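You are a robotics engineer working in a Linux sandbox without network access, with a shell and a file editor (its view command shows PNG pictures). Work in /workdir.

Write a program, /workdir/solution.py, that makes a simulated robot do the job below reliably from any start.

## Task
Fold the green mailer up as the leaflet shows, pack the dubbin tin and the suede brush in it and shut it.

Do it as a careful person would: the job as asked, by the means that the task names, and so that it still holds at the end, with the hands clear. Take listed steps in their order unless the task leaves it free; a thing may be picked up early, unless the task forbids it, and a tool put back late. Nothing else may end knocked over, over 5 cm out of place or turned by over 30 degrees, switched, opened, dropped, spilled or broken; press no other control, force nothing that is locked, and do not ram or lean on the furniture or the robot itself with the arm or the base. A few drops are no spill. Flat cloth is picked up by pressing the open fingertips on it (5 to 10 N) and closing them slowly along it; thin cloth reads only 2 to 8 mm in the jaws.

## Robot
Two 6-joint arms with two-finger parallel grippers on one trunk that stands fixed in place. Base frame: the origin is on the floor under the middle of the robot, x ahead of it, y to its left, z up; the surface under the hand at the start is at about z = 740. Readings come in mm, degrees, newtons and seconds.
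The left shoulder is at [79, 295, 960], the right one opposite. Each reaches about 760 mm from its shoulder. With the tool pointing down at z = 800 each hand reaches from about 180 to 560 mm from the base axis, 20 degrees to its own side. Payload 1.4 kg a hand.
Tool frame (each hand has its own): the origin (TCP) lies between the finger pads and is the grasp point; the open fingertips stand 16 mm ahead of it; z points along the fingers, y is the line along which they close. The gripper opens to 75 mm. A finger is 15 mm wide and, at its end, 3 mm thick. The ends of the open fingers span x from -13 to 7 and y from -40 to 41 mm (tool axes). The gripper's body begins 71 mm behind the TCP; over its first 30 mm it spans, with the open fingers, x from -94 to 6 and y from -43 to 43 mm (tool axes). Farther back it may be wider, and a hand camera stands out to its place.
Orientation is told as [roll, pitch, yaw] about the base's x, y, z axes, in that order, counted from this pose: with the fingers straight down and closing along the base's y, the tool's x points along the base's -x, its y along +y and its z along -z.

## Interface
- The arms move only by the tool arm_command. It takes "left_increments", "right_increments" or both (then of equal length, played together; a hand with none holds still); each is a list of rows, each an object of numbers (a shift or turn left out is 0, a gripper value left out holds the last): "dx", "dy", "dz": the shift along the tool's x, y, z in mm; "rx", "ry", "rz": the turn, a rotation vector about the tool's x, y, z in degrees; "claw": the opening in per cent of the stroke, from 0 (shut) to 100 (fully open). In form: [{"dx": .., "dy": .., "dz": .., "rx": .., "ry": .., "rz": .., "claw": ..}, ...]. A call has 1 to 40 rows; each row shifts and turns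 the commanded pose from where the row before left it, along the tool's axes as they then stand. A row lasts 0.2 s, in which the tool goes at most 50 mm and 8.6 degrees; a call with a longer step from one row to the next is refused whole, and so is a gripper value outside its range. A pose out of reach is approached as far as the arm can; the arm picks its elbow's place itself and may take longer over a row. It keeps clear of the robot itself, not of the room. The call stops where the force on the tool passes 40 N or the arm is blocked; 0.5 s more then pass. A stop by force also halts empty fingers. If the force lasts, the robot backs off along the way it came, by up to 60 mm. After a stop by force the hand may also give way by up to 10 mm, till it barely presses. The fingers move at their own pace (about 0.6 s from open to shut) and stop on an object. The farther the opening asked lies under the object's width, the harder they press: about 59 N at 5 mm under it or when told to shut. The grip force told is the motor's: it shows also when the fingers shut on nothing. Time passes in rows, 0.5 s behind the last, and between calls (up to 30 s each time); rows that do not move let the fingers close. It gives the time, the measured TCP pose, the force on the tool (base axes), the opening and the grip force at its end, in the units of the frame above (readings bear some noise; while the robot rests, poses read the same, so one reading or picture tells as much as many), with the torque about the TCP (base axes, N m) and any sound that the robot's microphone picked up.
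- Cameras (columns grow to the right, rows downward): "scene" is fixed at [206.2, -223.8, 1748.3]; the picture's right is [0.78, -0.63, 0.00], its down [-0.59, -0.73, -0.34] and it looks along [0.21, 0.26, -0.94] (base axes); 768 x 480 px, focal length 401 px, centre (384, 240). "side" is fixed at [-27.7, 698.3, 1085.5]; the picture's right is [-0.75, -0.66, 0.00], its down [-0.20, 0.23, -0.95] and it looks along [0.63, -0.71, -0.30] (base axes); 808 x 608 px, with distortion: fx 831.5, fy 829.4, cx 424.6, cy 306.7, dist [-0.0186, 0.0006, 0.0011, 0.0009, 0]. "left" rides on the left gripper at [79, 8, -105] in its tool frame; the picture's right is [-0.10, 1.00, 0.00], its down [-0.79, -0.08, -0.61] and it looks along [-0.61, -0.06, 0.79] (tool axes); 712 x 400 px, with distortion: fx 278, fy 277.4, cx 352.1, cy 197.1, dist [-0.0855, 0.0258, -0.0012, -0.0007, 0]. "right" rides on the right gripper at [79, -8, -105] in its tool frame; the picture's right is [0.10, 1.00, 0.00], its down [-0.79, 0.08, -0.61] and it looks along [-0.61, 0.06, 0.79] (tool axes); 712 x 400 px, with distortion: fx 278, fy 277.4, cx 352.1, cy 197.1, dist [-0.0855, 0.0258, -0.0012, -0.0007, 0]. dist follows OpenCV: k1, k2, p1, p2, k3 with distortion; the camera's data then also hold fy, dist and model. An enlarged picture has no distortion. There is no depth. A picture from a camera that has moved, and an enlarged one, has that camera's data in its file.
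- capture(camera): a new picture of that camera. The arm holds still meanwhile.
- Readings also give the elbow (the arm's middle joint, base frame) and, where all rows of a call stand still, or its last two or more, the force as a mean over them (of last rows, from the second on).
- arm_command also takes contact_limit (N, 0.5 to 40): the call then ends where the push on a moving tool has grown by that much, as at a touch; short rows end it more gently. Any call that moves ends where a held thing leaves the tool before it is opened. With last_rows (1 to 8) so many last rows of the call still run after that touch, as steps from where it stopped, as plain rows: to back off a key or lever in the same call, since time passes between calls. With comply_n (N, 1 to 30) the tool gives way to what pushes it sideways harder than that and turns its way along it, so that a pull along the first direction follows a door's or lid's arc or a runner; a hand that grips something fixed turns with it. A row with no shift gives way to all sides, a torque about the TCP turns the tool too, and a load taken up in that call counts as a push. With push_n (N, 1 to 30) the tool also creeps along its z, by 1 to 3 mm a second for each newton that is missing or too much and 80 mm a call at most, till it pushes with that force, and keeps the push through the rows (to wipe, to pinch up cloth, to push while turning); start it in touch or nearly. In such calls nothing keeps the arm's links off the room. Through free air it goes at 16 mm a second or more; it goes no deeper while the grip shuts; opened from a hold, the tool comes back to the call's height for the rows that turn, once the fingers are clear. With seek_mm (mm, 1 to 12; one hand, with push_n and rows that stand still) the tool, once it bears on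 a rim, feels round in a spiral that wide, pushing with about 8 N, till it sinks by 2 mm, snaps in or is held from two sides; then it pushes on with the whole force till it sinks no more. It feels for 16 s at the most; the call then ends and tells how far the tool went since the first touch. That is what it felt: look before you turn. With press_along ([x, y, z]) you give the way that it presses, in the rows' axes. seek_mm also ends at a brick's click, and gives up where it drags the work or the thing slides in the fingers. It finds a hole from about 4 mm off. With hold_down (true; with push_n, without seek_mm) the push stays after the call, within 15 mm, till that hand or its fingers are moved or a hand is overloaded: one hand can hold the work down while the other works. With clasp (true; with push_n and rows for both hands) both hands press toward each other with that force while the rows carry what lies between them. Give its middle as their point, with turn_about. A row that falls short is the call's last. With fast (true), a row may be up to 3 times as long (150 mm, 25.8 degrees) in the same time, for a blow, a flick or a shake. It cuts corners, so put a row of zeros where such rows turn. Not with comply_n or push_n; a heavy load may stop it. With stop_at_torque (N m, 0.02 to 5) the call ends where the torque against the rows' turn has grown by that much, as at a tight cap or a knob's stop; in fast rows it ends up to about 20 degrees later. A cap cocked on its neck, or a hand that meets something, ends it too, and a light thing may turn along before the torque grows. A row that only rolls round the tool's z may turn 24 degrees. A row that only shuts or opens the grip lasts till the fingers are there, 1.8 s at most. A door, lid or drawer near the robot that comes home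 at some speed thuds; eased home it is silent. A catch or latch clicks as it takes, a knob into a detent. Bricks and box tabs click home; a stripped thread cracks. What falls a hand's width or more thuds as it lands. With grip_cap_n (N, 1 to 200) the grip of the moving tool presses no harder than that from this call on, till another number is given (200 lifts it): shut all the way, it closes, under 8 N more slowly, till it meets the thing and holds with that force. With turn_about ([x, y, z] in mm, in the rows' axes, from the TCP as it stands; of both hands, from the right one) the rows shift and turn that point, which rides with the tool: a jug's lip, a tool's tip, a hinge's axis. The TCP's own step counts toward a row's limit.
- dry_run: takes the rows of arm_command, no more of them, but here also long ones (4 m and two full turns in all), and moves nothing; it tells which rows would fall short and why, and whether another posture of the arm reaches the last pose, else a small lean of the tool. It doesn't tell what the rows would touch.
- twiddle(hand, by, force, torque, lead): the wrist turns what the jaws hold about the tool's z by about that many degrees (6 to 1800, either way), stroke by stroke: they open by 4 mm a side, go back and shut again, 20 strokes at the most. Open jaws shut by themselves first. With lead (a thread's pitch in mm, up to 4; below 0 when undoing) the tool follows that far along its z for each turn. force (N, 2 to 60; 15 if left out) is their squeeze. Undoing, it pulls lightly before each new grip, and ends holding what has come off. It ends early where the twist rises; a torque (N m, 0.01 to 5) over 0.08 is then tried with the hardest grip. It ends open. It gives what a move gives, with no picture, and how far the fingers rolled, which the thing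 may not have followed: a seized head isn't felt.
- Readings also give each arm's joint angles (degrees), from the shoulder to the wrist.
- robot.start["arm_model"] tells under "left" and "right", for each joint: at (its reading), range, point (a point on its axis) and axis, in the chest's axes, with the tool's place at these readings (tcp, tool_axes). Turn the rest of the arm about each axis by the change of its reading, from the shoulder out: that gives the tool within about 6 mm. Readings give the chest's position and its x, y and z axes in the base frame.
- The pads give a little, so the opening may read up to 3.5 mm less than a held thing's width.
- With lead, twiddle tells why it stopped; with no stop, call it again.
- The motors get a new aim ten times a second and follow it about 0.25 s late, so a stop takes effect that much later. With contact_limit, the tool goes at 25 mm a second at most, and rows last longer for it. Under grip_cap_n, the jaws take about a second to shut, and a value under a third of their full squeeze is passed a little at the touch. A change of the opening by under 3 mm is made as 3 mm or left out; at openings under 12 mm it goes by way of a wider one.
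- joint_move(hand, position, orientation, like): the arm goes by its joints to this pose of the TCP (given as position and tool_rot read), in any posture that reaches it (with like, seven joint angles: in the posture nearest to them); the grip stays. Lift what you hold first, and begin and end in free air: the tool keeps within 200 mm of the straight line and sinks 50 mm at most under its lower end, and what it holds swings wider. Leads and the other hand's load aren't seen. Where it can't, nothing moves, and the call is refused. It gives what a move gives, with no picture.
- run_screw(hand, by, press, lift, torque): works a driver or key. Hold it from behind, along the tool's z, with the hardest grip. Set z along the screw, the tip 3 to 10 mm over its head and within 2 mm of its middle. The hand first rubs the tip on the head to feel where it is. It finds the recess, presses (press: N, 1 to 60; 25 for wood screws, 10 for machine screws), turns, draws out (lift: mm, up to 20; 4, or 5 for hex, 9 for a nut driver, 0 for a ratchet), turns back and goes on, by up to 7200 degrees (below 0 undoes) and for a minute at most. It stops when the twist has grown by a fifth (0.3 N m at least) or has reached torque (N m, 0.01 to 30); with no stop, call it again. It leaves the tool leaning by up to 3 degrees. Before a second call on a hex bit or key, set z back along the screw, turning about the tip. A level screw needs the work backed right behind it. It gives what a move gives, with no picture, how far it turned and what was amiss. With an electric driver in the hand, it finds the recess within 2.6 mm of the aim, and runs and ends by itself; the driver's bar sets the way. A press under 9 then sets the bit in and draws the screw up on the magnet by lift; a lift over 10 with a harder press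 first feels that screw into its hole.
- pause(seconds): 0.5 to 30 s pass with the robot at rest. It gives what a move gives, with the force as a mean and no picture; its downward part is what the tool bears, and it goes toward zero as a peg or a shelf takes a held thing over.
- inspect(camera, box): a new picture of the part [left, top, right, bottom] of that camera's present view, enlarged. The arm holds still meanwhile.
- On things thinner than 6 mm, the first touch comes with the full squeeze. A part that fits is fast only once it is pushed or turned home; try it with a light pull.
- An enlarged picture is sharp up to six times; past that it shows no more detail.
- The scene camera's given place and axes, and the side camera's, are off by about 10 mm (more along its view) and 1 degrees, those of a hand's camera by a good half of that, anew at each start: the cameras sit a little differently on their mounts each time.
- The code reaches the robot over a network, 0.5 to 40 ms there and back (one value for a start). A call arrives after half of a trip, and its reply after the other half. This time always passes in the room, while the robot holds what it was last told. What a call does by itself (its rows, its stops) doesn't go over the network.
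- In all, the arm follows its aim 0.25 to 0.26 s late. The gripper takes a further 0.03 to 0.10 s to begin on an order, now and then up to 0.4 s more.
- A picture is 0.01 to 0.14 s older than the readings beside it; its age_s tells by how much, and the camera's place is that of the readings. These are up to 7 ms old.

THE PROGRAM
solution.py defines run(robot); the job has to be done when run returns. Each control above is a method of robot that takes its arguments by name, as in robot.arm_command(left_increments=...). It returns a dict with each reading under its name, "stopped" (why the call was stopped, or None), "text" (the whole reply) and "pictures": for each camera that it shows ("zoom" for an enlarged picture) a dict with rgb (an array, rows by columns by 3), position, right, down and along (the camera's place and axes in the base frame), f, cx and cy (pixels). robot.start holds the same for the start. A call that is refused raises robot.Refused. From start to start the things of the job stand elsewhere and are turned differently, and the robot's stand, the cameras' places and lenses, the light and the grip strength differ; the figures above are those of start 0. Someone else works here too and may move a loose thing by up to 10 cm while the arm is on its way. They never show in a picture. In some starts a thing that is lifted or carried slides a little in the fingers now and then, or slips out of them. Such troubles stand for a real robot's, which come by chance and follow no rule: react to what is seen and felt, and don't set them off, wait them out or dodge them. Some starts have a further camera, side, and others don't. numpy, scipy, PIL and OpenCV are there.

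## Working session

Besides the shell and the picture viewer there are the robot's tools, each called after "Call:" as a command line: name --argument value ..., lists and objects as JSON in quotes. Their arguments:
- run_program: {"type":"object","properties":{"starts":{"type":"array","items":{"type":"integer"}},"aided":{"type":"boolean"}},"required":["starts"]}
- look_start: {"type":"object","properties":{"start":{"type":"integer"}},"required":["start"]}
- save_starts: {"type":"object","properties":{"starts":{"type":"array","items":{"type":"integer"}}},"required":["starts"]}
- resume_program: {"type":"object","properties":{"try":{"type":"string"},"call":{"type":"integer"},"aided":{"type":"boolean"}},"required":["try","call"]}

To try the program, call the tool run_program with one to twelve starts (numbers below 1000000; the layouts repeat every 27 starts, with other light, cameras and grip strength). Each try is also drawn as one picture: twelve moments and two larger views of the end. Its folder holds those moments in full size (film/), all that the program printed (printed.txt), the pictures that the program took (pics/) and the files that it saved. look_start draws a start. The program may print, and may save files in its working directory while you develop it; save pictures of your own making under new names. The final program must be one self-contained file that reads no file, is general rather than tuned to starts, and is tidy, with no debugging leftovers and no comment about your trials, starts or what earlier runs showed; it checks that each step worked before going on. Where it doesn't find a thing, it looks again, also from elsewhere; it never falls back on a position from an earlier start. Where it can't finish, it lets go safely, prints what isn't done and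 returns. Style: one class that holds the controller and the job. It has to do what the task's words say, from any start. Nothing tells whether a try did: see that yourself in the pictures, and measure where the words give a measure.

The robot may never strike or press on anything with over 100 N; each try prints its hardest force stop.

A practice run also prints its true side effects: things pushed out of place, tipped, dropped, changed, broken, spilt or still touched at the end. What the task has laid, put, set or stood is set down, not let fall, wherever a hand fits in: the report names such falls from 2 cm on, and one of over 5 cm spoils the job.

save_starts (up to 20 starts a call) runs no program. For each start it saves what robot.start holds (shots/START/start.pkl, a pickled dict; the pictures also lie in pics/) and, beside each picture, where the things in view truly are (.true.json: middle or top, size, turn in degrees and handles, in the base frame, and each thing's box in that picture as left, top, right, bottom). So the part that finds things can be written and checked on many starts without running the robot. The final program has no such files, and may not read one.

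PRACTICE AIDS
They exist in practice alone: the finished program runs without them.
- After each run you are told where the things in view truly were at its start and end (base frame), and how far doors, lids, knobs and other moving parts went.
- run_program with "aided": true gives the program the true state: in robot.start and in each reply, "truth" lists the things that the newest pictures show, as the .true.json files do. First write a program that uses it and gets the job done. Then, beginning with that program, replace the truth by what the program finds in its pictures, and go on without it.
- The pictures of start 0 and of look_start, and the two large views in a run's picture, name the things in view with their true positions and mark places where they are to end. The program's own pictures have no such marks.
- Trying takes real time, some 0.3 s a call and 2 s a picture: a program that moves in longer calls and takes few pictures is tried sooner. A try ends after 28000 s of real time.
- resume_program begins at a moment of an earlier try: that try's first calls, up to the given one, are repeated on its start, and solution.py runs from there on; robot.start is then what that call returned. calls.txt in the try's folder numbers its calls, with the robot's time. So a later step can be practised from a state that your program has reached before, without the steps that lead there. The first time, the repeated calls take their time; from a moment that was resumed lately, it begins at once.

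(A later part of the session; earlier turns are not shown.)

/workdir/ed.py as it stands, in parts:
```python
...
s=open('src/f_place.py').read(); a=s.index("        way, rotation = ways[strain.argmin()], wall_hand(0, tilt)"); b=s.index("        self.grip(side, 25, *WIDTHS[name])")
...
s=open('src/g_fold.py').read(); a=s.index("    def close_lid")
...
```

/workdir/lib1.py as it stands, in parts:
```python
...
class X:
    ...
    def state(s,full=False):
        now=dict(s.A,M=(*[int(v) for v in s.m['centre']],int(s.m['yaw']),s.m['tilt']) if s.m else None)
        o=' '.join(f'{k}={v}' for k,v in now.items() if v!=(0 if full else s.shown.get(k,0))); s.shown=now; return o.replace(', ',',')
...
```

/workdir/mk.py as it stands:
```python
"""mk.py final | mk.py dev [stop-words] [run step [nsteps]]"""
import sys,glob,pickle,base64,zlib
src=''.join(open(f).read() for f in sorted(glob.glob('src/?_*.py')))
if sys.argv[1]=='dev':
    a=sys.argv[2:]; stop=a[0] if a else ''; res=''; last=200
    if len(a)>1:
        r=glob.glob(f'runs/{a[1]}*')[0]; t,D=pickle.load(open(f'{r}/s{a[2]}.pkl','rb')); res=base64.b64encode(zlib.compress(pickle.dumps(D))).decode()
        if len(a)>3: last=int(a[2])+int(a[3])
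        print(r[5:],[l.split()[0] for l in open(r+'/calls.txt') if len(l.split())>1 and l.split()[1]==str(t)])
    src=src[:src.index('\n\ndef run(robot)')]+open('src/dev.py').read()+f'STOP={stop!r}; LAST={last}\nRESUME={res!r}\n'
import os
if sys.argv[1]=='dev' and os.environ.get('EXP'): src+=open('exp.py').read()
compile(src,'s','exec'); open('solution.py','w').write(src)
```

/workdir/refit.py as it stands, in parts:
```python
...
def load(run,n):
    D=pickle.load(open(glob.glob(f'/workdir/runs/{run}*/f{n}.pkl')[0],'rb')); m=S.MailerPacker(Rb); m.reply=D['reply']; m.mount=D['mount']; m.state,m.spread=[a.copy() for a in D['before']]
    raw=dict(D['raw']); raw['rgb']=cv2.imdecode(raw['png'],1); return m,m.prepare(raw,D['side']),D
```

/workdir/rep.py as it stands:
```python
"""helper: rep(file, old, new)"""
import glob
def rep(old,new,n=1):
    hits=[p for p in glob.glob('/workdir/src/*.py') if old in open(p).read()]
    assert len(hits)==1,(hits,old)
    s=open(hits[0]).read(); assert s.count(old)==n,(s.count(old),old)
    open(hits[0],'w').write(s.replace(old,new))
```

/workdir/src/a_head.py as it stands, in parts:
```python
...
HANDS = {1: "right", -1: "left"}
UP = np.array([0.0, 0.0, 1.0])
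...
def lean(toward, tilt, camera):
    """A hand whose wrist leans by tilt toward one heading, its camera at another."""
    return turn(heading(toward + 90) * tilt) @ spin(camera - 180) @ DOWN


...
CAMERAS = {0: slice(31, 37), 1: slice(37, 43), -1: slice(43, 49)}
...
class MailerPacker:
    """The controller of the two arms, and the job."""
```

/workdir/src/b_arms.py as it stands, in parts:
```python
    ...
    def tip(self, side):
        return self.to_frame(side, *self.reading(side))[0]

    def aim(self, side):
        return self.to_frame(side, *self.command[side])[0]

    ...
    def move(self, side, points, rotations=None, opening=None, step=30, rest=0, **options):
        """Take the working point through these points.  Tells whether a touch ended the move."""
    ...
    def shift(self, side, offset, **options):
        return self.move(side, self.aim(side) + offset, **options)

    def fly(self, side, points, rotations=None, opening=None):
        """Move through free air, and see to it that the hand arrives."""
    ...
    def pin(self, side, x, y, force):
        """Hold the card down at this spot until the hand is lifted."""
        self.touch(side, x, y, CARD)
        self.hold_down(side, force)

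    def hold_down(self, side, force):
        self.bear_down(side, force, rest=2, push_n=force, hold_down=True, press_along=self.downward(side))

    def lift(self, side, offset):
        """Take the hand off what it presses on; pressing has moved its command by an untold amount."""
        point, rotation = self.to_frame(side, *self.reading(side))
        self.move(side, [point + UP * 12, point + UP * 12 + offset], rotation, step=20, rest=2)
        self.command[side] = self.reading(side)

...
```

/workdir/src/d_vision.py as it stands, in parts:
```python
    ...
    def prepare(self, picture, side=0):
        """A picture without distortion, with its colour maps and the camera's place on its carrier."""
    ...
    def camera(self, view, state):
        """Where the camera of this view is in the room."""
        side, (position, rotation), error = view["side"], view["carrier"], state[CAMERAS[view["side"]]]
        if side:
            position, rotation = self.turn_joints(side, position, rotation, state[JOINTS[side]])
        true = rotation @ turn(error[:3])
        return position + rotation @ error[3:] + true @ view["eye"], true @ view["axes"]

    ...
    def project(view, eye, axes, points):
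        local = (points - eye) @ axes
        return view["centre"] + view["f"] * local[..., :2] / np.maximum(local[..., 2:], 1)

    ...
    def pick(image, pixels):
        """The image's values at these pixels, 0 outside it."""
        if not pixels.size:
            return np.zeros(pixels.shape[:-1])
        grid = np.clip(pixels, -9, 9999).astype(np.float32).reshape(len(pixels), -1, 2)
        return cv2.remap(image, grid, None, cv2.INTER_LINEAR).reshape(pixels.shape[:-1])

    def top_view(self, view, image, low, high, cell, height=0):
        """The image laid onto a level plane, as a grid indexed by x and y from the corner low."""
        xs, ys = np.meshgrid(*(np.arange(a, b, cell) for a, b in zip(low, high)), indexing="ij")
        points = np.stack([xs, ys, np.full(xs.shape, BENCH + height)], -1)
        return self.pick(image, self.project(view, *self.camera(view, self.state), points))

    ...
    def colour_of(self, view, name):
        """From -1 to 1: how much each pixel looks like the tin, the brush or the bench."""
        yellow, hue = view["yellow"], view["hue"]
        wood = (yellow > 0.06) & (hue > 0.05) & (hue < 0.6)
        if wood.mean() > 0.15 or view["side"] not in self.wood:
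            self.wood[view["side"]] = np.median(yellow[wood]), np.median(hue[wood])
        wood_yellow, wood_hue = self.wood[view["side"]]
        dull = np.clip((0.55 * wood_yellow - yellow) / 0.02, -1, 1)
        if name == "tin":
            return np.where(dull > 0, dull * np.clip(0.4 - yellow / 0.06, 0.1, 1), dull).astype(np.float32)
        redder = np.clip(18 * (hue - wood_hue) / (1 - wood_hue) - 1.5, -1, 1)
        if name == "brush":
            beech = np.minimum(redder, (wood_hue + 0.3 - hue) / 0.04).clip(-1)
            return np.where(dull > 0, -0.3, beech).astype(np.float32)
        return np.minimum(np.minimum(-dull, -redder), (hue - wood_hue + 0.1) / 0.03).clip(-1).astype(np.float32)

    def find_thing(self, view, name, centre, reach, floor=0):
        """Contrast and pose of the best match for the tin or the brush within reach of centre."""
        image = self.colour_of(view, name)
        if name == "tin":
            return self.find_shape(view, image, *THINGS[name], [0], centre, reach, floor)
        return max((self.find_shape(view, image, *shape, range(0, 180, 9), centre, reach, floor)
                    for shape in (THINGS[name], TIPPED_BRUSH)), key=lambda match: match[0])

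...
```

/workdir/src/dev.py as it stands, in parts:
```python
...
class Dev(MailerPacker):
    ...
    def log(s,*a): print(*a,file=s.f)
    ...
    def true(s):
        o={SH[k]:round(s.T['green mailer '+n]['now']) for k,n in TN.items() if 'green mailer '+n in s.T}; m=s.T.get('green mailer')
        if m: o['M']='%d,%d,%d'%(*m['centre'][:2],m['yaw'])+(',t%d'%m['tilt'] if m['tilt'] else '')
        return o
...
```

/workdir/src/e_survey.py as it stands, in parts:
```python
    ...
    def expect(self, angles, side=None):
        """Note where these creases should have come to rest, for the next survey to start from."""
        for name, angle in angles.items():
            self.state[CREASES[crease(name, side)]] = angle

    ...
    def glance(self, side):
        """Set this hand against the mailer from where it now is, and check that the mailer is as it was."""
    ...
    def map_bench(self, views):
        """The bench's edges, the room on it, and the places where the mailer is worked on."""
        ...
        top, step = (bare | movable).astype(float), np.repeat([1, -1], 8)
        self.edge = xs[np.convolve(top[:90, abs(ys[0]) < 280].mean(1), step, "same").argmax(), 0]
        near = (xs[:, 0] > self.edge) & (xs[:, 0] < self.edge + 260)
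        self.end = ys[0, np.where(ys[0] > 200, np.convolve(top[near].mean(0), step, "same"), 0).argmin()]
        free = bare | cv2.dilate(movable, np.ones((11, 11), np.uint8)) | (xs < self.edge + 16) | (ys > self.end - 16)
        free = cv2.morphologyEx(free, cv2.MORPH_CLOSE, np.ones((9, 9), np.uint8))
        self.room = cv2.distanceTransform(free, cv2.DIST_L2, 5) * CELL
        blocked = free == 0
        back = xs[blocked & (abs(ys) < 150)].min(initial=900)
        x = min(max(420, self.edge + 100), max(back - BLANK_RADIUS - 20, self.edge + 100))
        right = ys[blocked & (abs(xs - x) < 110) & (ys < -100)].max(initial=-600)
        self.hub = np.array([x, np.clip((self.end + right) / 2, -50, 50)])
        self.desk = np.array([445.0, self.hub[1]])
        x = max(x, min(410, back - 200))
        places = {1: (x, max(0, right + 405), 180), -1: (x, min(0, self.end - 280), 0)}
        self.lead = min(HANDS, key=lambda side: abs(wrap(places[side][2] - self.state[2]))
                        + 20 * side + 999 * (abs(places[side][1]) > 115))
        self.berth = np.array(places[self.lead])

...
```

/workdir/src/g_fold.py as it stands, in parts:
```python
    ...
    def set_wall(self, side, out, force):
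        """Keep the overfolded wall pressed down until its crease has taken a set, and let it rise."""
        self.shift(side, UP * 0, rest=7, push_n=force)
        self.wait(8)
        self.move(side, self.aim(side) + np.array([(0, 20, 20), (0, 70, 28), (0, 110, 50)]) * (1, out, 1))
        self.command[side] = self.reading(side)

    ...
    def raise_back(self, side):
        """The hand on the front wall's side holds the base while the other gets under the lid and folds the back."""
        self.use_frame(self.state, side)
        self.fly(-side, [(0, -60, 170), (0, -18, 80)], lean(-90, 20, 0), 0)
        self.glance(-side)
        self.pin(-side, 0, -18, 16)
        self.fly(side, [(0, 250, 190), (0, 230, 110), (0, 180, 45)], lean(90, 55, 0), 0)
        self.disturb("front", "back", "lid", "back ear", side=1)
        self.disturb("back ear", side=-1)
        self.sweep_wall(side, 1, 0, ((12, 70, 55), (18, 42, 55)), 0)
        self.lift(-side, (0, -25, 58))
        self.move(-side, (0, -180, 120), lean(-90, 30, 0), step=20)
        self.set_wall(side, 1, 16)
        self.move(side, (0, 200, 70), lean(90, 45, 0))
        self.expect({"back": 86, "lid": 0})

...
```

```bash
cd /workdir && cat refit.py | head -30; cat > col.py <<'E'
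from refit import *
import json,os
rows=[]
for d in sorted(glob.glob('shots/*'),key=lambda s:int(s.split('/')[1])):
    st=pickle.load(open(d+'/start.pkl','rb'))
    class R: start=st
    m=S.MailerPacker(R); T={t['name']:t for t in (lambda j:j if isinstance(j,list) else j.get('things',j))(json.load(open(glob.glob(d+'/pics/*scene.true.json')[0])))}
    if 'green mailer' not in T: continue
    M=T['green mailer']; m.state[:3]=(*M['centre'][:2],M['yaw'])
    for side,cam in ((0,'scene'),(1,'right'),(-1,'left')):
        v=m.prepare(st['pictures'][cam],side); c=v['colour']
        xs,ys=np.meshgrid(np.arange(330,600,4.),np.arange(-330,380,4.)); P=np.stack([xs,ys,xs*0+740],-1).reshape(-1,1,3)
        px=m.project(v,*m.camera(v,m.state),P); col=np.stack([m.pick(np.ascontiguousarray(c[...,k]),px)[:,0] for k in range(3)],1)
        t=col.sum(1)+30; gr=(col[:,1]-np.maximum(col[:,0],col[:,2]))/t; ye=(col[:,1]-col[:,2])/t
        g=gr>0.07; w=(gr<0.035)&(ye>0.05)&(col[:,0]>col[:,2]*1.15)
        if w.sum()>300: rows.append((int(d[6:]),side,*np.median(col[w],0),*(np.median(col[g],0) if g.sum()>200 else [np.nan]*3),w.mean()))
rows=np.array(rows); np.save('col.npy',rows)
np.set_printoptions(precision=2,suppress=True,linewidth=200)
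for side in (0,1,-1):
    r=rows[rows[:,1]==side]; W=r[:,2:5]; G=r[:,5:8]
    print(side,len(r),'wood share',np.percentile(r[:,8],[0,10,50]))
    for n,a in (('wood',W),('wood/g',W/W[:,1:2]),('green/g',G/G[:,1:2]),('green/wood',G/W),('norm',G/W/(G/W)[:,1:2])): print('  ',n,*np.nanpercentile(a,[0,10,50,90,100],axis=0))
r=rows[rows[:,1]==0]; k=np.argsort(r[:,2]/r[:,3]); print(r[k[:6]][:,:8]); print(r[k[-6:]][:,:8])
E
python3 col.py
```

```text
"""load(run,n) -> (packer, view, pkl)"""
import pickle,glob,sys,numpy as np,cv2
src=''.join(open(f).read() for f in sorted(glob.glob('/workdir/src/?_*.py'))); S=type(sys)('S'); exec(compile(src,'S','exec'),S.__dict__)
np.set_printoptions(precision=1,suppress=True,linewidth=200)
class Rb: start=pickle.load(open('/workdir/shots/0/start.pkl','rb'))
def load(run,n):
    D=pickle.load(open(glob.glob(f'/workdir/runs/{run}*/f{n}.pkl')[0],'rb')); m=S.MailerPacker(Rb); m.reply=D['reply']; m.mount=D['mount']; m.state,m.spread=[a.copy() for a in D['before']]
    raw=dict(D['raw']); raw['rgb']=cv2.imdecode(raw['png'],1); return m,m.prepare(raw,D['side']),D
0 80 wood share [0.15 0.24 0.5 ]
   wood [119.33 104.23  71.39] [141.42 123.74  81.53] [163.54 143.26  99.86] [186.95 171.19 124.93] [211.19 191.55 145.33]
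   wood/g [0.99 1.   0.62] [1.1  1.   0.66] [1.15 1.   0.7 ] [1.19 1.   0.74] [1.28 1.   0.77]
   green/g [0.53 1.   0.64] [0.62 1.   0.68] [0.65 1.   0.72] [0.68 1.   0.76] [0.73 1.   0.81]
   green/wood [0.37 0.66 0.71] [0.42 0.75 0.77] [0.47 0.82 0.85] [0.51 0.9  0.94] [0.55 0.96 1.01]
   norm [0.53 1.   0.99] [0.56 1.   1.01] [0.57 1.   1.03] [0.57 1.   1.05] [0.59 1.   1.08]
1 80 wood share [0.17 0.25 0.39]
   wood [116.22 104.2   71.9 ] [141.28 119.49  79.63] [161.2  140.64  95.85] [195.4  168.26 118.15] [230.44 209.13 150.57]
   wood/g [1.06 1.   0.62] [1.1  1.   0.65] [1.15 1.   0.69] [1.2  1.   0.72] [1.32 1.   0.76]
   green/g [0.6  1.   0.65] [0.62 1.   0.68] [0.65 1.   0.72] [0.68 1.   0.76] [0.75 1.   0.78]
   green/wood [0.38 0.68 0.72] [0.42 0.75 0.79] [0.48 0.85 0.89] [0.52 0.92 0.97] [0.59 1.04 1.08]
   norm [0.55 1.   1.02] [0.56 1.   1.03] [0.57 1.   1.05] [0.57 1.   1.06] [0.58 1.   1.08]
-1 80 wood share [0.17 0.25 0.43]
   wood [108.54  90.87  58.67] [138.99 121.79  81.6 ] [165.83 145.14  99.83] [194.59 172.5  119.05] [248.11 221.47 158.24]
   wood/g [1.03 1.   0.62] [1.1  1.   0.64] [1.14 1.   0.69] [1.2  1.   0.73] [1.29 1.   0.75]
   green/g [0.58 1.   0.65] [0.62 1.   0.67] [0.65 1.   0.72] [0.69 1.   0.76] [0.73 1.   0.79]
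   green/wood [0.37 0.66 0.7 ] [0.41 0.72 0.76] [0.48 0.84 0.88] [0.53 0.95 0.99] [0.68 1.21 1.25]
   norm [0.55 1.   1.02] [0.56 1.   1.03] [0.57 1.   1.06] [0.57 1.   1.07] [0.59 1.   1.08]
[[ 45.     0.   137.26 138.48 107.2   53.56 101.03  81.83]
 [ 14.     0.   180.13 175.66 133.52  93.55 159.93 125.45]
 [  4.     0.   137.65 131.41  99.38  70.16 118.33  91.68]
 [ 67.     0.   205.32 191.55 145.33  96.9  158.78 120.71]
 [  9.     0.   186.25 172.38 127.38  85.22 140.12 104.87]
 [ 48.     0.   165.33 151.12 111.78  89.68 143.48 110.04]]
[[ 74.     0.   152.72 127.13  81.84  71.8  105.7   70.04]
 [ 33.     0.   151.85 126.08  80.34  69.18 102.12  68.38]
 [ 75.     0.   155.86 128.05  86.67  73.42 105.68  73.5 ]
 [ 64.     0.   136.34 110.28  71.79  70.31 102.27  69.19]
 [ 72.     0.   168.99 133.68  82.96  72.71 101.25  64.73]
 [ 37.     0.   158.55 123.83  79.09  73.98 101.27  66.19]]
```

```bash
cd /workdir && rm -rf src_092 && cp -r src src_092 && cat > ed10.py <<'E'
from rep import rep
rep('''        colour = cv2.GaussianBlur(rgb.astype(np.float32), (0, 0), 0.8)
''','''        colour = cv2.GaussianBlur(rgb.astype(np.float32), (0, 0), 0.8) * self.gain[side]
''')
rep('''    def capture(self, side=0):
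''','''    def balance(self, side):
        """Take this camera's colour cast from the wood of the bench."""
        view = self.prepare(self.robot.start["pictures"][HANDS.get(side, "scene")], side)
        colours = np.dstack([self.top_view(view, band, (330, -330), (600, 380), CELL)
                             for band in cv2.split(view["colour"])])
        red, green, blue = colours.transpose(2, 0, 1)
        wood = (red > 0.9 * green) & (green > 1.2 * blue)
        if wood.mean() > 0.05:
            self.gain[side] = np.float32(WOOD / np.median(colours[wood], 0))

    def capture(self, side=0):
''')
rep('''        self.busy, self.holding, self.clicks''','''        self.gain = dict.fromkeys(CAMERAS, np.float32(1))
        self.busy, self.holding, self.clicks''')
rep('''        self.scene = self.prepare(self.robot.start["pictures"]["scene"])
''','''        for side in CAMERAS:
            self.balance(side)
        self.scene = self.prepare(self.robot.start["pictures"]["scene"])
''')
rep('''CELL = 4.0
''','''WOOD = np.array([164.0, 143.0, 99.0])
CELL = 4.0
''')
rep("KEEP=('command',","KEEP=('gain','command',")
rep("mount=s.mount,before=before","mount=s.mount,gain=s.gain,before=before")
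rep("im=v['colour'].astype(np.uint8).copy()","im=v['colour'].clip(0,255).astype(np.uint8).copy()")
E
python3 ed10.py; sed -i "s/m.mount=D\['mount'\];/m.mount=D['mount']; m.gain=D.get('gain',m.gain);/" refit.py
cat > bc.py <<'E'
from refit import *
import json,os
out=[]
for d in sorted(glob.glob('shots/*'),key=lambda s:int(s.split('/')[1])):
    st=pickle.load(open(d+'/start.pkl','rb'))
    class R: start=st
    m=S.MailerPacker(R); [m.balance(k) for k in (0,1,-1)]; v=m.prepare(st['pictures']['scene']); T={t['name']:t for t in (lambda j:j if isinstance(j,list) else j.get('things',j))(json.load(open(glob.glob(d+'/pics/*scene.true.json')[0])))}
    o=d[6:]
    for n,tn in (('brush','suede brush'),('tin','dubbin tin')):
        c,p=m.find_thing(v,n,(500,0),400); t=T.get(tn)
        if t: m.things[n]=np.array([*t['centre'][:2],t['yaw']])
        e=np.linalg.norm(p[:2]-t['centre'][:2]) if t else -1
        if c<1.1 or e>25: o+=' %s %.2f/%.0f'%(n,c,e)
    M=T['green mailer']; m.state[:3]=(*M['centre'][:2],M['yaw'])
    m.map_bench([v]+[m.prepare(st['pictures'][c],k) for k,c in S.HANDS.items()])
    t=T.get('scrap tray'); e=m.edge-(t['centre'][0]-164) if t else 0
    if abs(e)>20: o+=' EDGE%.0f'%e
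    if m.hub[0]<415: o+=' HUB%.0f'%m.hub[0]
    cv2.imwrite('v/room%s.png'%d[6:],np.dstack([np.minimum(m.room*3,255),m.bare*90,m.bare*90])[::-1,::-1].astype(np.uint8))
    if ' ' in o: print(o,end=' | ',flush=True)
E
python3 bc.py
```

```text
1 brush 1.57/38 tin 1.57/41 | 3 brush 1.50/32 EDGE-28 | 7 brush 1.67/33 tin 1.57/39 | 8 brush 1.69/33 tin 0.74/46 | 9 tin 0.55/114 HUB413 | 10 brush 0.96/19 | 15 brush 1.60/40 tin 1.63/38 | 16 EDGE-34 | 17 tin 0.46/357 | 18 HUB361 | 20 EDGE-34 | 22 brush 0.45/681 | 24 HUB300 | 28 brush 1.63/36 tin 1.58/33 | 29 tin 1.62/30 HUB413 | 30 brush 1.67/25 tin 1.66/26 | 31 tin 0.81/705 | 32 brush 1.63/40 tin 1.40/42 | 34 brush 0.90/23 | 37 brush 0.77/92 | 38 brush 0.48/397 tin 0.75/21 | 39 tin 0.79/178 | 42 tin 1.65/25 EDGE-24 | 44 brush 1.01/4 tin 0.77/749 | 45 HUB361 | 49 brush 0.45/442 | 50 brush 1.04/3 | 51 brush 1.42/32 tin 1.40/33 HUB292 | 52 brush 0.41/45 | 53 tin 0.90/32 HUB340 | 54 brush 1.64/29 tin 1.62/35 | 55 brush 1.06/7 tin 1.00/10 | 57 tin 1.60/31 | 58 tin 0.79/700 | 59 tin 0.62/576 | 60 brush 1.54/33 tin 1.61/34 | 63 tin 0.80/775 | 64 brush 1.03/19 | 65 tin 1.65/25 | 66 tin 0.88/754 HUB413 | 67 brush 1.07/19 EDGE-108 HUB288 | 71 tin 0.96/31 | 72 brush 1.60/25 tin 1.26/28 HUB353 | 74 EDGE-26 | 75 tin 0.81/23 | 77 tin 0.92/636 EDGE26 | 78 brush 0.44/382 HUB361 | 79 brush 0.50/363 tin 1.55/31 HUB324 | 
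```

```bash
cd /workdir && cat > bm.py <<'E'
from refit import *
ims=[]
for n in sys.argv[1:]:
    st=pickle.load(open(f'shots/{n}/start.pkl','rb'))
    class R: start=st
    m=S.MailerPacker(R); [m.balance(k) for k in (0,1,-1)]; row=[]
    for k,c in ((0,'scene'),(1,'right'),(-1,'left')):
        v=m.prepare(st['pictures'][c],k); im=v['colour'].clip(0,255).astype(np.uint8); w=m.colour_of(v,'bench')>0
        im[w]=im[w]*[1,1,0]+[0,0,255]; row.append(cv2.resize(im,(500,300)))
    ims.append(np.hstack(row))
cv2.imwrite('v/a.jpg',np.vstack(ims)[...,::-1])
E
python3 bm.py 67 37 51 24
```

```text
(no output)
```

View /workdir/v/a.jpg

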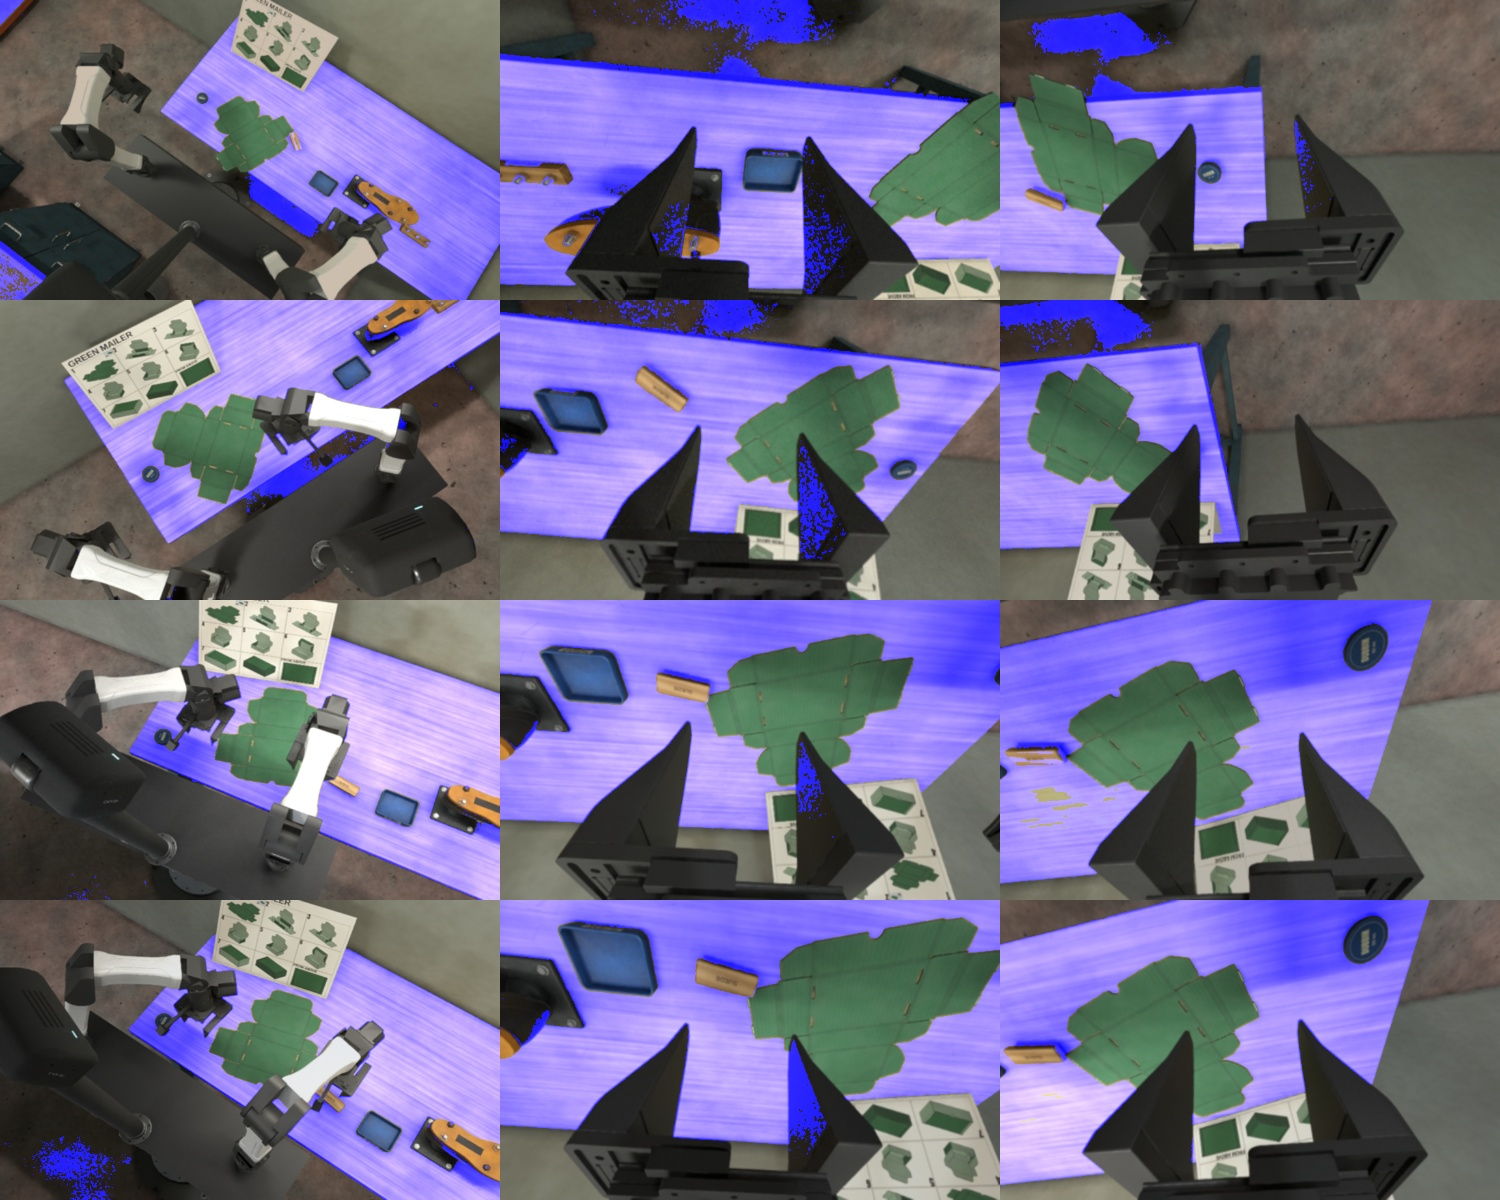

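```bash
cd /workdir && cat > t1.py <<'E'
from refit import *
for n in (67,37,51,24,45,3,16,20):
    st=pickle.load(open(f'shots/{n}/start.pkl','rb'))
    class R: start=st
    m=S.MailerPacker(R); [m.balance(k) for k in (0,1,-1)]; o=[]
    for k,c in ((0,'scene'),(1,'right'),(-1,'left')):
        v=m.prepare(st['pictures'][c],k); w=m.colour_of(v,'bench')>0
        o.append(np.histogram(v['colour'][...,1][w],[0,30,40,50,60,70,80,100,999])[0]//100)
    print(n,*o)
E
python3 t1.py; cat src/f_place.py
```

```text
67 [  1  37   8   1   3   9  46 838] [  56   93   33   14   14   11   30 1033] [  6  77  25   5   2   3   7 440]
37 [  5  27  17   7   4   4  15 779] [ 28  58  20   9   7   8  36 993] [  7  70  18   4   2   3  26 381]
51 [  1   3   3   3   9  26  34 873] [   0   13    9    8   43   34   75 1108] [  0   3   2   5  47  89 134 856]
24 [ 13  38   5   6  14  32  39 834] [   3   41   10    5    5    7   49 1113] [  1   3   3   4  17  73 108 897]
45 [  0   2   3   2   6  26  56 841] [   0    1    0    2    9   50   72 1035] [  0   0   0   0   7  53  31 572]
3 [   1    5    3    5    5    5   17 1292] [ 38  29  19   6  12  11  25 922] [  2  10   5   4   3   2   6 363]
16 [   0    0    0    1    2    4   24 1261] [   7   36    6    4    6    5   20 1194] [  1   6   9  10   4   3   9 574]
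20 [  0   3   1   1   1   4  15 917] [  6  29  18  11  11  13  34 930] [  6   4  12   3   5   1   4 203]

    # ------------------------------------------------------------ the tin and the brush

    def out_of_the_way(self, points):
        """How far these points lie outside the area that the mailer and the hands at work sweep."""
        def beside(start, end, radius):
            along = np.subtract(end, start)
            share = np.clip((points - start) @ along / (along @ along + 1), 0, 1)
            return np.linalg.norm(points - start - share[..., None] * along, axis=-1) - radius

        gaps = [beside(self.desk + (0, 120), self.desk - (0, 120), 125), beside(self.desk, self.desk, 200)]
        if self.angle("back") < 55:
            gaps.append(beside(self.berth[:2], self.berth[:2] - (0, 170 * self.lead), 125))
            gaps.append(beside(self.berth[:2], self.desk, 200))
        if self.angle("lid") < 4 > self.angle("back") and not self.at(self.berth, 30, 14):
            gaps.append(beside(self.in_room(BLANK_CENTRE)[:2], self.hub, BLANK_RADIUS))
        return np.min(gaps, 0)

    def grip_ways(self, side, name, points, yaw, tilt):
        """Headings in which the hand might lean to take a thing at these points, and how awkward each is."""
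        ways = np.arange(0, 360, 15) if name == "tin" or yaw is None else yaw + np.array([0, 180])
        rotations, points = np.array([lean(way, tilt, way) for way in ways]), points[..., None, :]
        box = self.state[:2] if self.angle("back") > 20 else self.desk
        fit = np.linalg.norm(points + (rotations @ (80, 0, -120))[:, :2] - box, axis=-1) > 160
        fit &= self.can_work(side, points, rotations, 0 if yaw is None else 40)
        strain = self.twist(side, points, rotations) + 45 * ~self.can_work(side, points, rotations)
        return ways, np.where(fit, strain, np.inf)

    def parking(self, name):
        """The best pose in which to leave a thing, and by how much that beats where it is."""
        pose, size = self.things[name], THINGS[name][0][:, 0].max()
        side = 1 if pose[1] < self.hub[1] else -1
        points = np.vstack([self.cells[::2, ::2].reshape(-1, 2), pose[:2]])
        ways, strain = self.grip_ways(side, name, points - (25, 0), None, GRIP_TILT)
        strain = np.maximum(strain, self.grip_ways(side, name, points + (0, 20 * side), None, GRIP_TILT)[1])
        seen = self.project(self.scene, *self.camera(self.scene, self.state), np.c_[points, points[:, 0] * 0 + BENCH])
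        seen = self.pick(np.ones_like(self.scene["green"]), seen[:, None] + [(-35, -35), (35, 35)]).min(1)
        worth = np.minimum(self.out_of_the_way(points) - size, 25) + 15 * seen
        here = worth[-1] - 40 * np.isinf(self.grip_ways(side, name, pose[:2], pose[2], GRIP_TILT)[1].min())
        fit = (self.clearance(points) > size + 22) & (self.from_brink(points) > size + 18) & (strain.min(1) < 70)
        fit &= -side * (points[:, 1] - self.hub[1]) > 100
        for other in self.things.values():
            fit &= (other is pose) | (np.linalg.norm(points - other[:2], axis=1) > 130)
        worth = np.where(fit, worth - np.linalg.norm(points - pose[:2], axis=1) / 50, -np.inf)
        best = worth.argmax()
        return np.r_[points[best], ways[strain[best].argmin()]], worth[best] - here

    def sight(self, side, name, floor):
        """Where this hand's camera sees a thing, in a frame that has its origin where the thing should be.

        If it is missed twice at a place where the scene camera keeps finding it, the scene camera is believed.
        """
        contrast, seen = self.find_thing(self.capture(side), name, self.things[name], 40, floor)
        x, y, _ = self.basis.T @ (seen - self.things[name])
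        if contrast > CONFIRMED and abs(x) < 20 and abs(y) < 25:
            return x, y
        missed, self.missed = self.missed, self.things[name][:2]
        if np.linalg.norm(self.missed - missed) > 8:
            raise RuntimeError(f"the {name} is not where it was")
        return 0, 0

    def take(self, side, name, tilts):
        """Pick a thing up; the frame is then the thing's, with the hand leaning toward its -y."""
        pose = self.things[name]
        for tilt in tilts:
            ways, strain = self.grip_ways(side, name, pose[:2], pose[2], tilt)
            if np.isfinite(strain.min()):
                break
        else:
            return False
        self.use_frame((*pose[:2], ways[strain.argmin()] + 90))
        self.fly(side, [(0, -35, 170), (0, -35, 75)], wall_hand(0, tilt), 75)
        x, y = self.sight(side, name, 0)
        floor = self.touch(side, x, y, start=40) - 3
        self.fly(side, [(x, y, floor + 40), (x, y - 25, floor + 65)])
        x, y = self.sight(side, name, floor)
        self.fly(side, [(x, y + 4, floor + 36), (x, y + 4, floor + 10)])
        self.grip(side, 25, *WIDTHS[name])
        self.shift(side, UP * 32, step=12)
        return True

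    def set_down(self, side, name, floor):
        """Lower what the hand holds until it stands."""
        self.check_grip(side, *WIDTHS[name])
        for limit in (4, 7):
            self.move(side, (*self.aim(side)[:2], floor - 4), step=3, contact_limit=limit)
            if self.tip(side)[2] < floor + 17:
                break

    def park(self, name):
        """Set a thing down where it is out of the way and easy to take again."""
        pose = self.parking(name)[0]
        side = 1 if self.things[name][1] < self.hub[1] else -1
        if not self.take(side, name, (GRIP_TILT, 30, 18, 5)):
            self.draw_near(side, name)
            return
        rotation, height = self.attitude(side), self.aim(side)[2]
        self.use_frame((*pose[:2], pose[2] + 90))
        self.move(side, (0, 4, height), rotation, step=22, rest=2)
        self.things[name] = pose
        self.move(side, (0, 4, 24), step=8)
        self.set_down(side, name, 0)
        self.jaws(side, 75)
        self.shift(side, UP * 70)

    def draw_near(self, side, name):
        """Hook the shut fingers behind a thing that is too far to grip, and pull it toward the shoulder."""
        pose = self.things[name]
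        home = self.shoulder(side)[:2] - pose[:2]
        way = np.degrees(np.arctan2(home[1], home[0]))
        self.use_frame((*pose[:2], way))
        skew, depth = (wrap(pose[2] + 90 - way, 180), 17) if name == "brush" else (0, 27)
        if abs(skew) > 62:
            skew, depth = wrap(skew + 90, 180), 47
        hook = UP * 9 - heading(skew) * depth - (26, 0, 0)
        rotation = self.within_reach(side, hook, lean(0, 25, 90 * side))
        self.fly(side, [hook + (120, 0, 140), hook + UP * 45], rotation, 0)
        pull = 130 * heading(skew * 0.6)
        self.move(side, [hook, hook + pull], rotation, step=7, rest=2)
        self.shift(side, UP * 70)
        self.things[name] = pose + self.basis @ pull * 0.8

    def pack(self, name):
        """Lower a thing into the box, the brush slantwise for the sake of room, and stow it."""
        side = 1 if self.things[name][1] < self.state[1] else -1
        if not self.take(side, name, (GRIP_TILT,)):
            self.park(name)
            return
        self.use_frame(self.state, side)
        x, slant = (18 * side, spin(56)) if name == "brush" else (STOWAGE[name][0] * side, spin(0))
        entry, start = (x, 0, 0) + slant @ (0, 4, 0), self.aim(side)
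        self.move(side, (max(start[0], 200), *start[1:]), step=22)
        self.move(side, [(200, -30, start[2]), (165, -30, 80)], wall_hand(0, GRIP_TILT), step=22, rest=2)
        self.glance(side)
        self.fly(side, [(x + 30, -15, 80), entry + UP * 76], slant @ wall_hand(0, GRIP_TILT))
        self.things[name] = self.in_room((x * side, 0, 0)) * (1, 1, 0)
        if self.move(side, entry + UP * 24, step=5, contact_limit=7) and self.tip(side)[2] > 34:
            self.move(side, entry + UP * 24, step=5, contact_limit=10)
        self.stow(side, name)
        self.move(side, (190, -30, 150))

    def stow(self, side, name):
        """Carry the thing in the hand low over the box's floor to the back wall, and leave it there."""
        x, y = STOWAGE[name]
        x *= self.mirror
        self.move(side, [(x, 4, 21), (x, y, 19)], wall_hand(0, GRIP_TILT), step=5, rest=2)
        self.set_down(side, name, CARD)
        self.jaws(side, self.opening(side) + 12)
        self.move(side, [self.aim(side) + (0, -10, 40), (x, -30, 110)])

    def seat_brush(self):
        """Stow the brush again.  It creeps while the box is slid, and the tuck flap needs the gap in front of it."""
        self.use_frame(self.state)
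        self.fly(1, [(25, -110, 160), (25, -25, 100)], wall_hand(0, GRIP_TILT), 50)
        contrast, seen = self.find_thing(self.glance(1), "brush", self.in_room((25, 0, 0)), 30, CARD)
        if contrast < CONFIRMED:
            raise RuntimeError("the brush cannot be made out")
        x, _, slant = self.in_mailer(seen)
        slant = spin(wrap(slant + 90, 180))
        spot = (x, 0, 0) + slant @ (0, 4, 0)
        self.fly(1, [spot + UP * 70, spot + UP * 40], slant @ wall_hand(0, GRIP_TILT))
        self.move(1, spot + UP * 13, step=4, contact_limit=8)
        self.grip(1, 25, *WIDTHS["brush"])
        self.shift(1, UP * 8, step=4)
        self.stow(1, "brush")
        self.brush_seated = True

    # ------------------------------------------------------------ placing the mailer

    def at(self, pose, distance, angle):
        return np.linalg.norm(self.state[:2] - pose[:2]) < distance and abs(wrap(self.state[2] - pose[2])) < angle

    def has_room(self, pose, tips=()):
        """Whether the flat blank can lie in this pose, and a fingertip be at these points."""
        card = self.in_room(OUTLINE, pose)
        points = np.vstack([card, *tips])[:, :2]
        return (self.from_brink(self.in_room(BLANK_CENTRE, pose)) > 60 and self.clearance(card).min() > 12
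                and all(np.linalg.norm(points - thing[:2], axis=1).min() > 45 for thing in self.things.values())
                and all(self.from_brink(tip) > 18 and self.clearance(tip[None]) > 50 for tip in tips))

    def pushing_hand(self, side, path, ways):
        """A turn of the hand that can follow the path.  Pushing away from its camera, it would ride over an edge."""
        for camera in 180 + side * np.array([0, 20, -20, 40, -40, 60, -60, 80, -80, 100]):
            rotation = bench_hand(path.mean(0), camera)
            if (ways @ heading(camera) > 0.05).all() and self.can_work(side, path, rotation, 10).all():
                return rotation
        return None

    def plan_push(self, start, angle):
        """The best push that turns the blank from this pose toward this angle: its worth, and how to make it."""
        best = -np.inf, None
        for (spot, way), half, side in product(PUSHES, HANDS, HANDS):
            spot, way = np.multiply(spot, (half, 1, 1)), np.multiply(way, (half, 1, 1))
            arm = np.cross(spot - BLANK_CENTRE, way)[2]
            if arm * angle < 0:
                continue
            pivot = BLANK_CENTRE + np.cross(UP, way) * BLANK_GYRATION ** 2 / arm
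            path = self.in_room([spot - way * 20], start)
            for swing in np.sign(angle) * np.arange(0, min(abs(angle), 50) + 2, 4):
                pose = np.r_[self.in_room(pivot - spin(swing) @ pivot, start)[:2], start[2] + swing]
                path = np.vstack([path, self.in_room(spot, pose)])
                rotation = self.pushing_hand(side, path, np.array([spin(start[2]) @ way, spin(pose[2]) @ way]))
                if rotation is None or not self.has_room(pose, path[[0, -1]]):
                    break
                astray = np.linalg.norm(self.in_room(BLANK_CENTRE, pose)[:2] - self.hub)
                worth = abs(swing) - astray / 15 - abs(path[0, 1] + 200 * side) / 100
                if abs(swing) >= min(abs(angle) - 6, 16) and worth > best[0]:
                    best = worth, (side, rotation, path - UP * BENCH, pose)
        return best

    def slide(self, side, path, force, pose):
        """Take the fingertip along the path while it presses down, make up for its lag, and lift it."""
        options = {"step": 9, "rest": 2, "push_n": force}
        self.move(side, path, press_along=self.downward(side), **options)
        self.shift(side, (path[-1] - self.tip(side)) * (1, 1, 0), press_along=self.downward(side), **options)
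        self.state[POSE] = pose
        self.doubt(POSE, (20, 20, 10))
        self.lift(side, UP * 70)

    def turn_blank(self, side, rotation, path, pose):
        """Turn the flat blank by pushing its edge with a fingertip that slides on the bench."""
        self.use_frame((0, 0, 0))
        self.fly(side, [path[0] + UP * 170, path[0] + UP * 70], rotation, 0)
        self.glance(side)
        self.use_frame((0, 0, 0))
        self.slide(side, path[1:] + UP * self.touch(side, *path[0, :2]), 3, pose)

    def drag_blank(self, goal):
        """Slide the mailer to this place, with a fingertip pressed on its base; it slips by about a sixth."""
        start = self.in_room((0, 20, -BENCH))
        way = np.r_[goal[:2] - self.state[:2], 0]
        side = 1 if start[1] + way[1] / 2 < 0 else -1
        camera = 180 + side * np.clip(420 - min(start[0], start[0] + way[0]), 0, 70)
        self.use_frame((0, 0, 0))
        self.fly(side, [start + UP * 200, start + UP * 70], bench_hand(start + way / 2, camera), 0)
        self.glance(side)
        self.use_frame((0, 0, 0))
        end = start + UP * self.touch(side, *start[:2], CARD) + 1.17 * way + 5 * unit(way)
        self.shift(side, UP * 0, rest=3, push_n=8, press_along=self.downward(side))
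        self.slide(side, [end], 8, (*goal[:2], self.state[2]))

    def grip_lid(self, side):
        """Take the tuck flap and the top of the lid together, and hold the lid leaning a little forward."""
        def spot(along):
            turned, shift = self.panel_frames(self.state)["lid"]
            return turned @ (10, 206.1 + along, CARD / 2) + shift

        mirror = self.mirror
        self.use_frame(self.state, side)
        rotation = tuck_hand(np.clip(99 - self.ajar(), -15, 40), 0, 25)
        self.fly(side, [spot(66) + (60, -6, 15), spot(66) + (30, -6, 0)], rotation, 60)
        self.glance(side)
        self.disturb("lid", "back")
        self.move(side, [spot(58) + (25, -4, 0), spot(10) + (4, -3, 0), spot(-16)], rotation, step=10)
        self.steer(side, on_tuck(82, 0, -16) + (10, 0, 0), tuck_hand(9, 0, 25), tries=3)
        self.grip(side, 50, 1.5, 7)
        self.use_frame(self.state, mirror)

    def drop_lid(self, side):
        self.jaws(side, 44)
        self.shift(side, (32 * side * self.mirror, -10, 72))

    def swing_box(self, goal):
        """Slide the standing box to this pose, holding it by its lid."""
        angle = wrap(goal[2] - self.state[2])
        middle = wrap(self.state[2] + angle / 2 + 90)
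        side = -np.sign(middle).astype(int) if abs(middle) > 12 else 1 if self.state[1] + goal[1] < 0 else -1
        self.use_frame(self.state)
        self.grip_lid(side)
        way, spot, rotation = self.basis.T @ ((*goal[:2], BENCH) - self.origin), self.tip(side), self.attitude(side)
        shares = np.linspace(0, 1, int(abs(angle) / 6 + np.linalg.norm(way) / 15) + 3)[1:]
        self.move(side, [way * share + spin(angle * share) @ spot + UP for share in shares],
                  [spin(angle * share) @ rotation for share in shares], rest=2)
        self.state[POSE] = *goal[:2], self.state[2] + angle
        self.use_frame(self.state)
        self.drop_lid(side)
```

```bash
cd /workdir && cat > ed11.py <<'E'
from rep import rep
rep('''        return np.minimum(np.minimum(-dull, -redder), (hue - wood_hue + 0.1) / 0.03).clip(-1).astype(np.float32)
''','''        lit = np.sign(view["colour"][..., 1] - 0.4 * WOOD[1])
        return np.min([-dull, -redder, lit, (hue - wood_hue + 0.1) / 0.03], 0).clip(-1).astype(np.float32)
''')
rep("back = xs[blocked & (abs(ys) < 150)].min(initial=900)","back = xs[blocked & (abs(ys) < 150) & (xs > self.edge + 150)].min(initial=900)")
rep("x = max(x, min(410, back - 200))","x = max(x, np.clip(back - 200, 350, 410))")
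rep('''        self.lift(-side, (0, -25, 58))
        self.move(-side, (0, -180, 120), lean(-90, 30, 0), step=20)
''','''        self.move(side, self.aim(side), lean(90, 12, 0))
        self.shift(side, UP * 0, rest=4, push_n=13)
        self.lift(-side, (0, -25, 58))
        self.move(-side, (0, -180, 120), lean(-90, 30, 0), step=20)
''')
E
python3 ed11.py; python3 mk.py dev '' 092_start33 10 1
```

```text
092_start33 ['230', '231']
```

Call:
resume_program --try "092_start33" --call 231 --aided true

```text
start 33: the program ran to its end; ended at 431 s after 29 calls; force stops 0; side effects: none; picture: runs/095_start33/film.png
truly, at the start (base frame, mm): green mailer middle [378.0, -49.0, 741.0], turned -82.0 degrees; dubbin tin middle [581.0, 160.0, 750.0], turned 137.0 degrees; green mailer inside top [382.0, -48.0, 743.0], turned -82.0 degrees; suede brush middle [308.0, -274.0, 752.0], turned 98.0 degrees; green mailer right inner wall middle [401.0, -216.0, 741.0], turned to 0.0 degrees (shut 90.0, open 0.0); green mailer right wall top middle [398.0, -189.0, 741.0], turned to 0.0 degrees (shut 90.0, open 0.0); green mailer right outer wall middle [394.0, -161.0, 741.0], turned to -0.0 degrees (shut 90.0, open 0.0); green mailer right front ear middle [317.0, -167.0, 741.0], turned to -0.0 degrees (shut 90.0, open 0.0); green mailer right back ear middle [469.0, -145.0, 741.0], turned to 0.0 degrees (shut 90.0, open 0.0); green mailer front wall middle [301.0, -60.0, 741.0], turned to 0.0 degrees (shut 90.0, open 0.0); green mailer right lid wing middle [546.0, -121.0, 741.0], turned to 0.0 degrees (shut 90.0, open 0.0); green mailer back wall middle [456.0, -38.0, 741.0], turned to -0.0 degrees (shut 90.0, open 0.0); scrap tray middle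 [360.0, -465.0, 752.0], turned -90.0 degrees; green mailer lid middle [531.0, -28.0, 741.0], turned to -0.0 degrees (shut 90.0, open 0.0); green mailer left front ear middle [287.0, 47.0, 741.0], turned to -0.0 degrees (shut 90.0, open 0.0); green mailer left outer wall middle [363.0, 63.0, 741.0], turned to -0.0 degrees (shut 90.0, open 0.0)
truly, at the end (base frame, mm): green mailer middle [399.0, -23.0, 741.0], turned 1.0 degrees; dubbin tin middle [614.0, 185.0, 750.0], turned 137.0 degrees; green mailer inside top [399.0, -19.0, 743.0], turned 1.0 degrees; suede brush middle [308.0, -303.0, 752.0], turned 156.0 degrees; scrap tray middle [360.0, -465.0, 752.0], turned -90.0 degrees; boot stud middle [408.0, -600.0, 870.0], turned -90.0 degrees; worn stud middle [452.0, -600.0, 866.0], turned -90.0 degrees; green mailer tuck flap middle [397.0, 71.0, 910.0], turned to -5.0 degrees (shut 90.0, open 0.0); green mailer left lid wing middle [303.0, 52.0, 841.0], turned to 0.0 degrees (shut 90.0, open 0.0); green mailer left front ear middle [293.0, -86.0, 764.0], turned to -12.3 degrees (shut 90.0, open 0.0); green mailer lid middle [398.0, 54.0, 840.0], turned to 2.6 degrees (shut 90.0, open 0.0); green mailer front wall middle [400.0, -79.0, 766.0], turned to 85.0 degrees (shut 90.0, open 0.0); green mailer right lid wing middle [492.0, 56.0, 841.0], turned to -0.6 degrees (shut 90.0, open 0.0); green mailer left back ear middle [290.0, 34.0, 764.0], turned to -1.2 degrees (shut 90.0, open 0.0); green mailer right front ear middle [508.0, -81.0, 764.0], turned to -12.3 degrees (shut 90.0, open 0.0); green mailer back wall middle [398.0, 37.0, 765.0], turned to 75.2 degrees (shut 90.0, open 0.0)
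truly, parts that move: green mailer right inner wall turns from 90 (shut) to 0 (open) degrees: 0 at the start, 0 to 0 on the way, 0 at the end; green mailer right wall top turns from 90 (shut) to 0 (open) degrees: 0 at the start, 0 to 0.2 on the way, 0.2 at the end; green mailer right outer wall turns from 90 (shut) to 0 (open) degrees: -0 at the start, -0 to 3.3 on the way, 0 at the end; green mailer right front ear turns from 90 (shut) to 0 (open) degrees: -0 at the start, -27.9 to 1 on the way, -12.3 at the end; green mailer right back ear turns from 90 (shut) to 0 (open) degrees: 0 at the start, -2.7 to 1.4 on the way, -1.2 at the end; green mailer front wall turns from 90 (shut) to 0 (open) degrees: 0 at the start, 0 to 146.4 on the way, 85 at the end; green mailer right lid wing turns from 90 (shut) to 0 (open) degrees: 0 at the start, -0.6 to 0 on the way, -0.6 at the end; green mailer back wall turns from 90 (shut) to 0 (open) degrees: -0 at the start, -0.2 to 135.7 on the way, 75.2 at the end
```

```bash
cd /workdir && cat > last.sh <<'E'
# last.sh [pattern] : detail of the newest run
R=$(ls -dt runs/* | head -1); echo $R; grep -v 'retire\|clear_hands\|hold_base' $R/log.txt | sed 's/in=.*//; s/ *$//; s/ |$//' | cut -c1-160 | tail -${1:-20}
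E
sh last.sh 16
```

```text
runs/095_start33
  [410] l sweep_wall.ste (-1 79 31) e(1 -5 6) F(-1 1 -4) o0 H17 | B=52
  [411] l sweep_wall.ste (0 69 36) e(1 -6 7) F(0 4 -3) o0 H17 | B=66
  [412] l sweep_wall.ste (0 60 39) e(2 -8 8) F(-2 5 -3) o0 H16 | B=82
  [413] l sweep_wall.ste (0 49 39) e(2 -9 5) F(2 6 0) o0 H17 | B=98
  [414] l sweep_wall.ste (1 38 37) e(1 -9 3) F(2 8 3) o0 H17 | B=112 lid=12 tk=-5
  [415] l sweep_wall.ste (1 31 34) e(0 -10 2) F(1 8 4) o0 H14 | B=124 lid=-8
  [416] l sweep_wall.ste (1 25 30) e(-1 -11 -1) F(2 9 7) o0 H16 | B=134 lid=-23 rbe=0
  [417] l sweep_wall (1 26 28) e(0 -4 1) F(-1 6 10) o0 H19 | B=135 lid=-25 lbe=-2 rbe=-2
  [419] l  (1 25 29) e(0 -4 1) F(1 6 9) o0 H17 | B=136 lid=-26 lbe=-3 rbe=-3 rw=-1
  [419] l  (1 26 29) e(0 0 0) F(1 5 10) o0 H17 |    SHORT row 1 (row 1: the arm would meet the robot's body; short by 0.0 mm and 0.0 degrees)
  [420] r lift (1 -19 1) e(0 0 0) F(-2 -3 18) o0 H11 |    SHORT row 1 (row 1: the arm would meet the other arm; short by 12.0 mm and 2.0 degrees)
!! raise the back wall: the right hand fell short
 fit26 scene q0.78/236 dM(-1 -2 -0.1)  OFF B:56/75 lid:87/3 lbe:14/-1  2.8s
 fit27 scene q0.92/245 dM(-1 -2 -0.1)   THOROUGH lid,lw,rbe,lbe,rw,B 5.2s
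#11 t430.8 [F=85 B=75 lid=3 tk=-5 lfe=-12 rfe=-12 M=399,-23,1] -> raise the back wall
END t431 calls 29 wall 44
```

```bash
cd /workdir && cat > ed12.py <<'E'
from rep import rep
rep('''        self.move(side, self.aim(side), lean(90, 12, 0))
        self.shift(side, UP * 0, rest=4, push_n=13)
        self.lift(-side, (0, -25, 58))
        self.move(-side, (0, -180, 120), lean(-90, 30, 0), step=20)
        self.set_wall(side, 1, 16)
        self.move(side, (0, 200, 70), lean(90, 45, 0))
        self.expect({"back": 86, "lid": 0})
''','''        self.move(-side, self.aim(-side), lean(-90, 44, 0))
        self.hold_down(-side, 16)
        self.set_wall(side, 1, 20)
        self.move(side, (0, 200, 70), lean(90, 45, 0))
        self.expect({"back": 86, "lid": 0})
        self.move(-side, self.tip(-side), lean(-90, 20, 0))
        self.lift(-side, (0, -25, 70))
''')
rep('''        self.fly(-side, [(0, -60, 170), (0, -18, 80)], lean(-90, 20, 0), 0)
        self.glance(-side)
        self.pin(-side, 0, -18, 16)
''','''        self.fly(-side, [(0, -60, 170), (0, -18, 80)], lean(-90, 20, 0), 0)
        self.glance(-side)
        self.pin(-side, 0, -16, 16)
''')
E
python3 ed12.py; python3 mk.py dev '' 092_start33 10 1
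```

```text
092_start33 ['230', '231']
```

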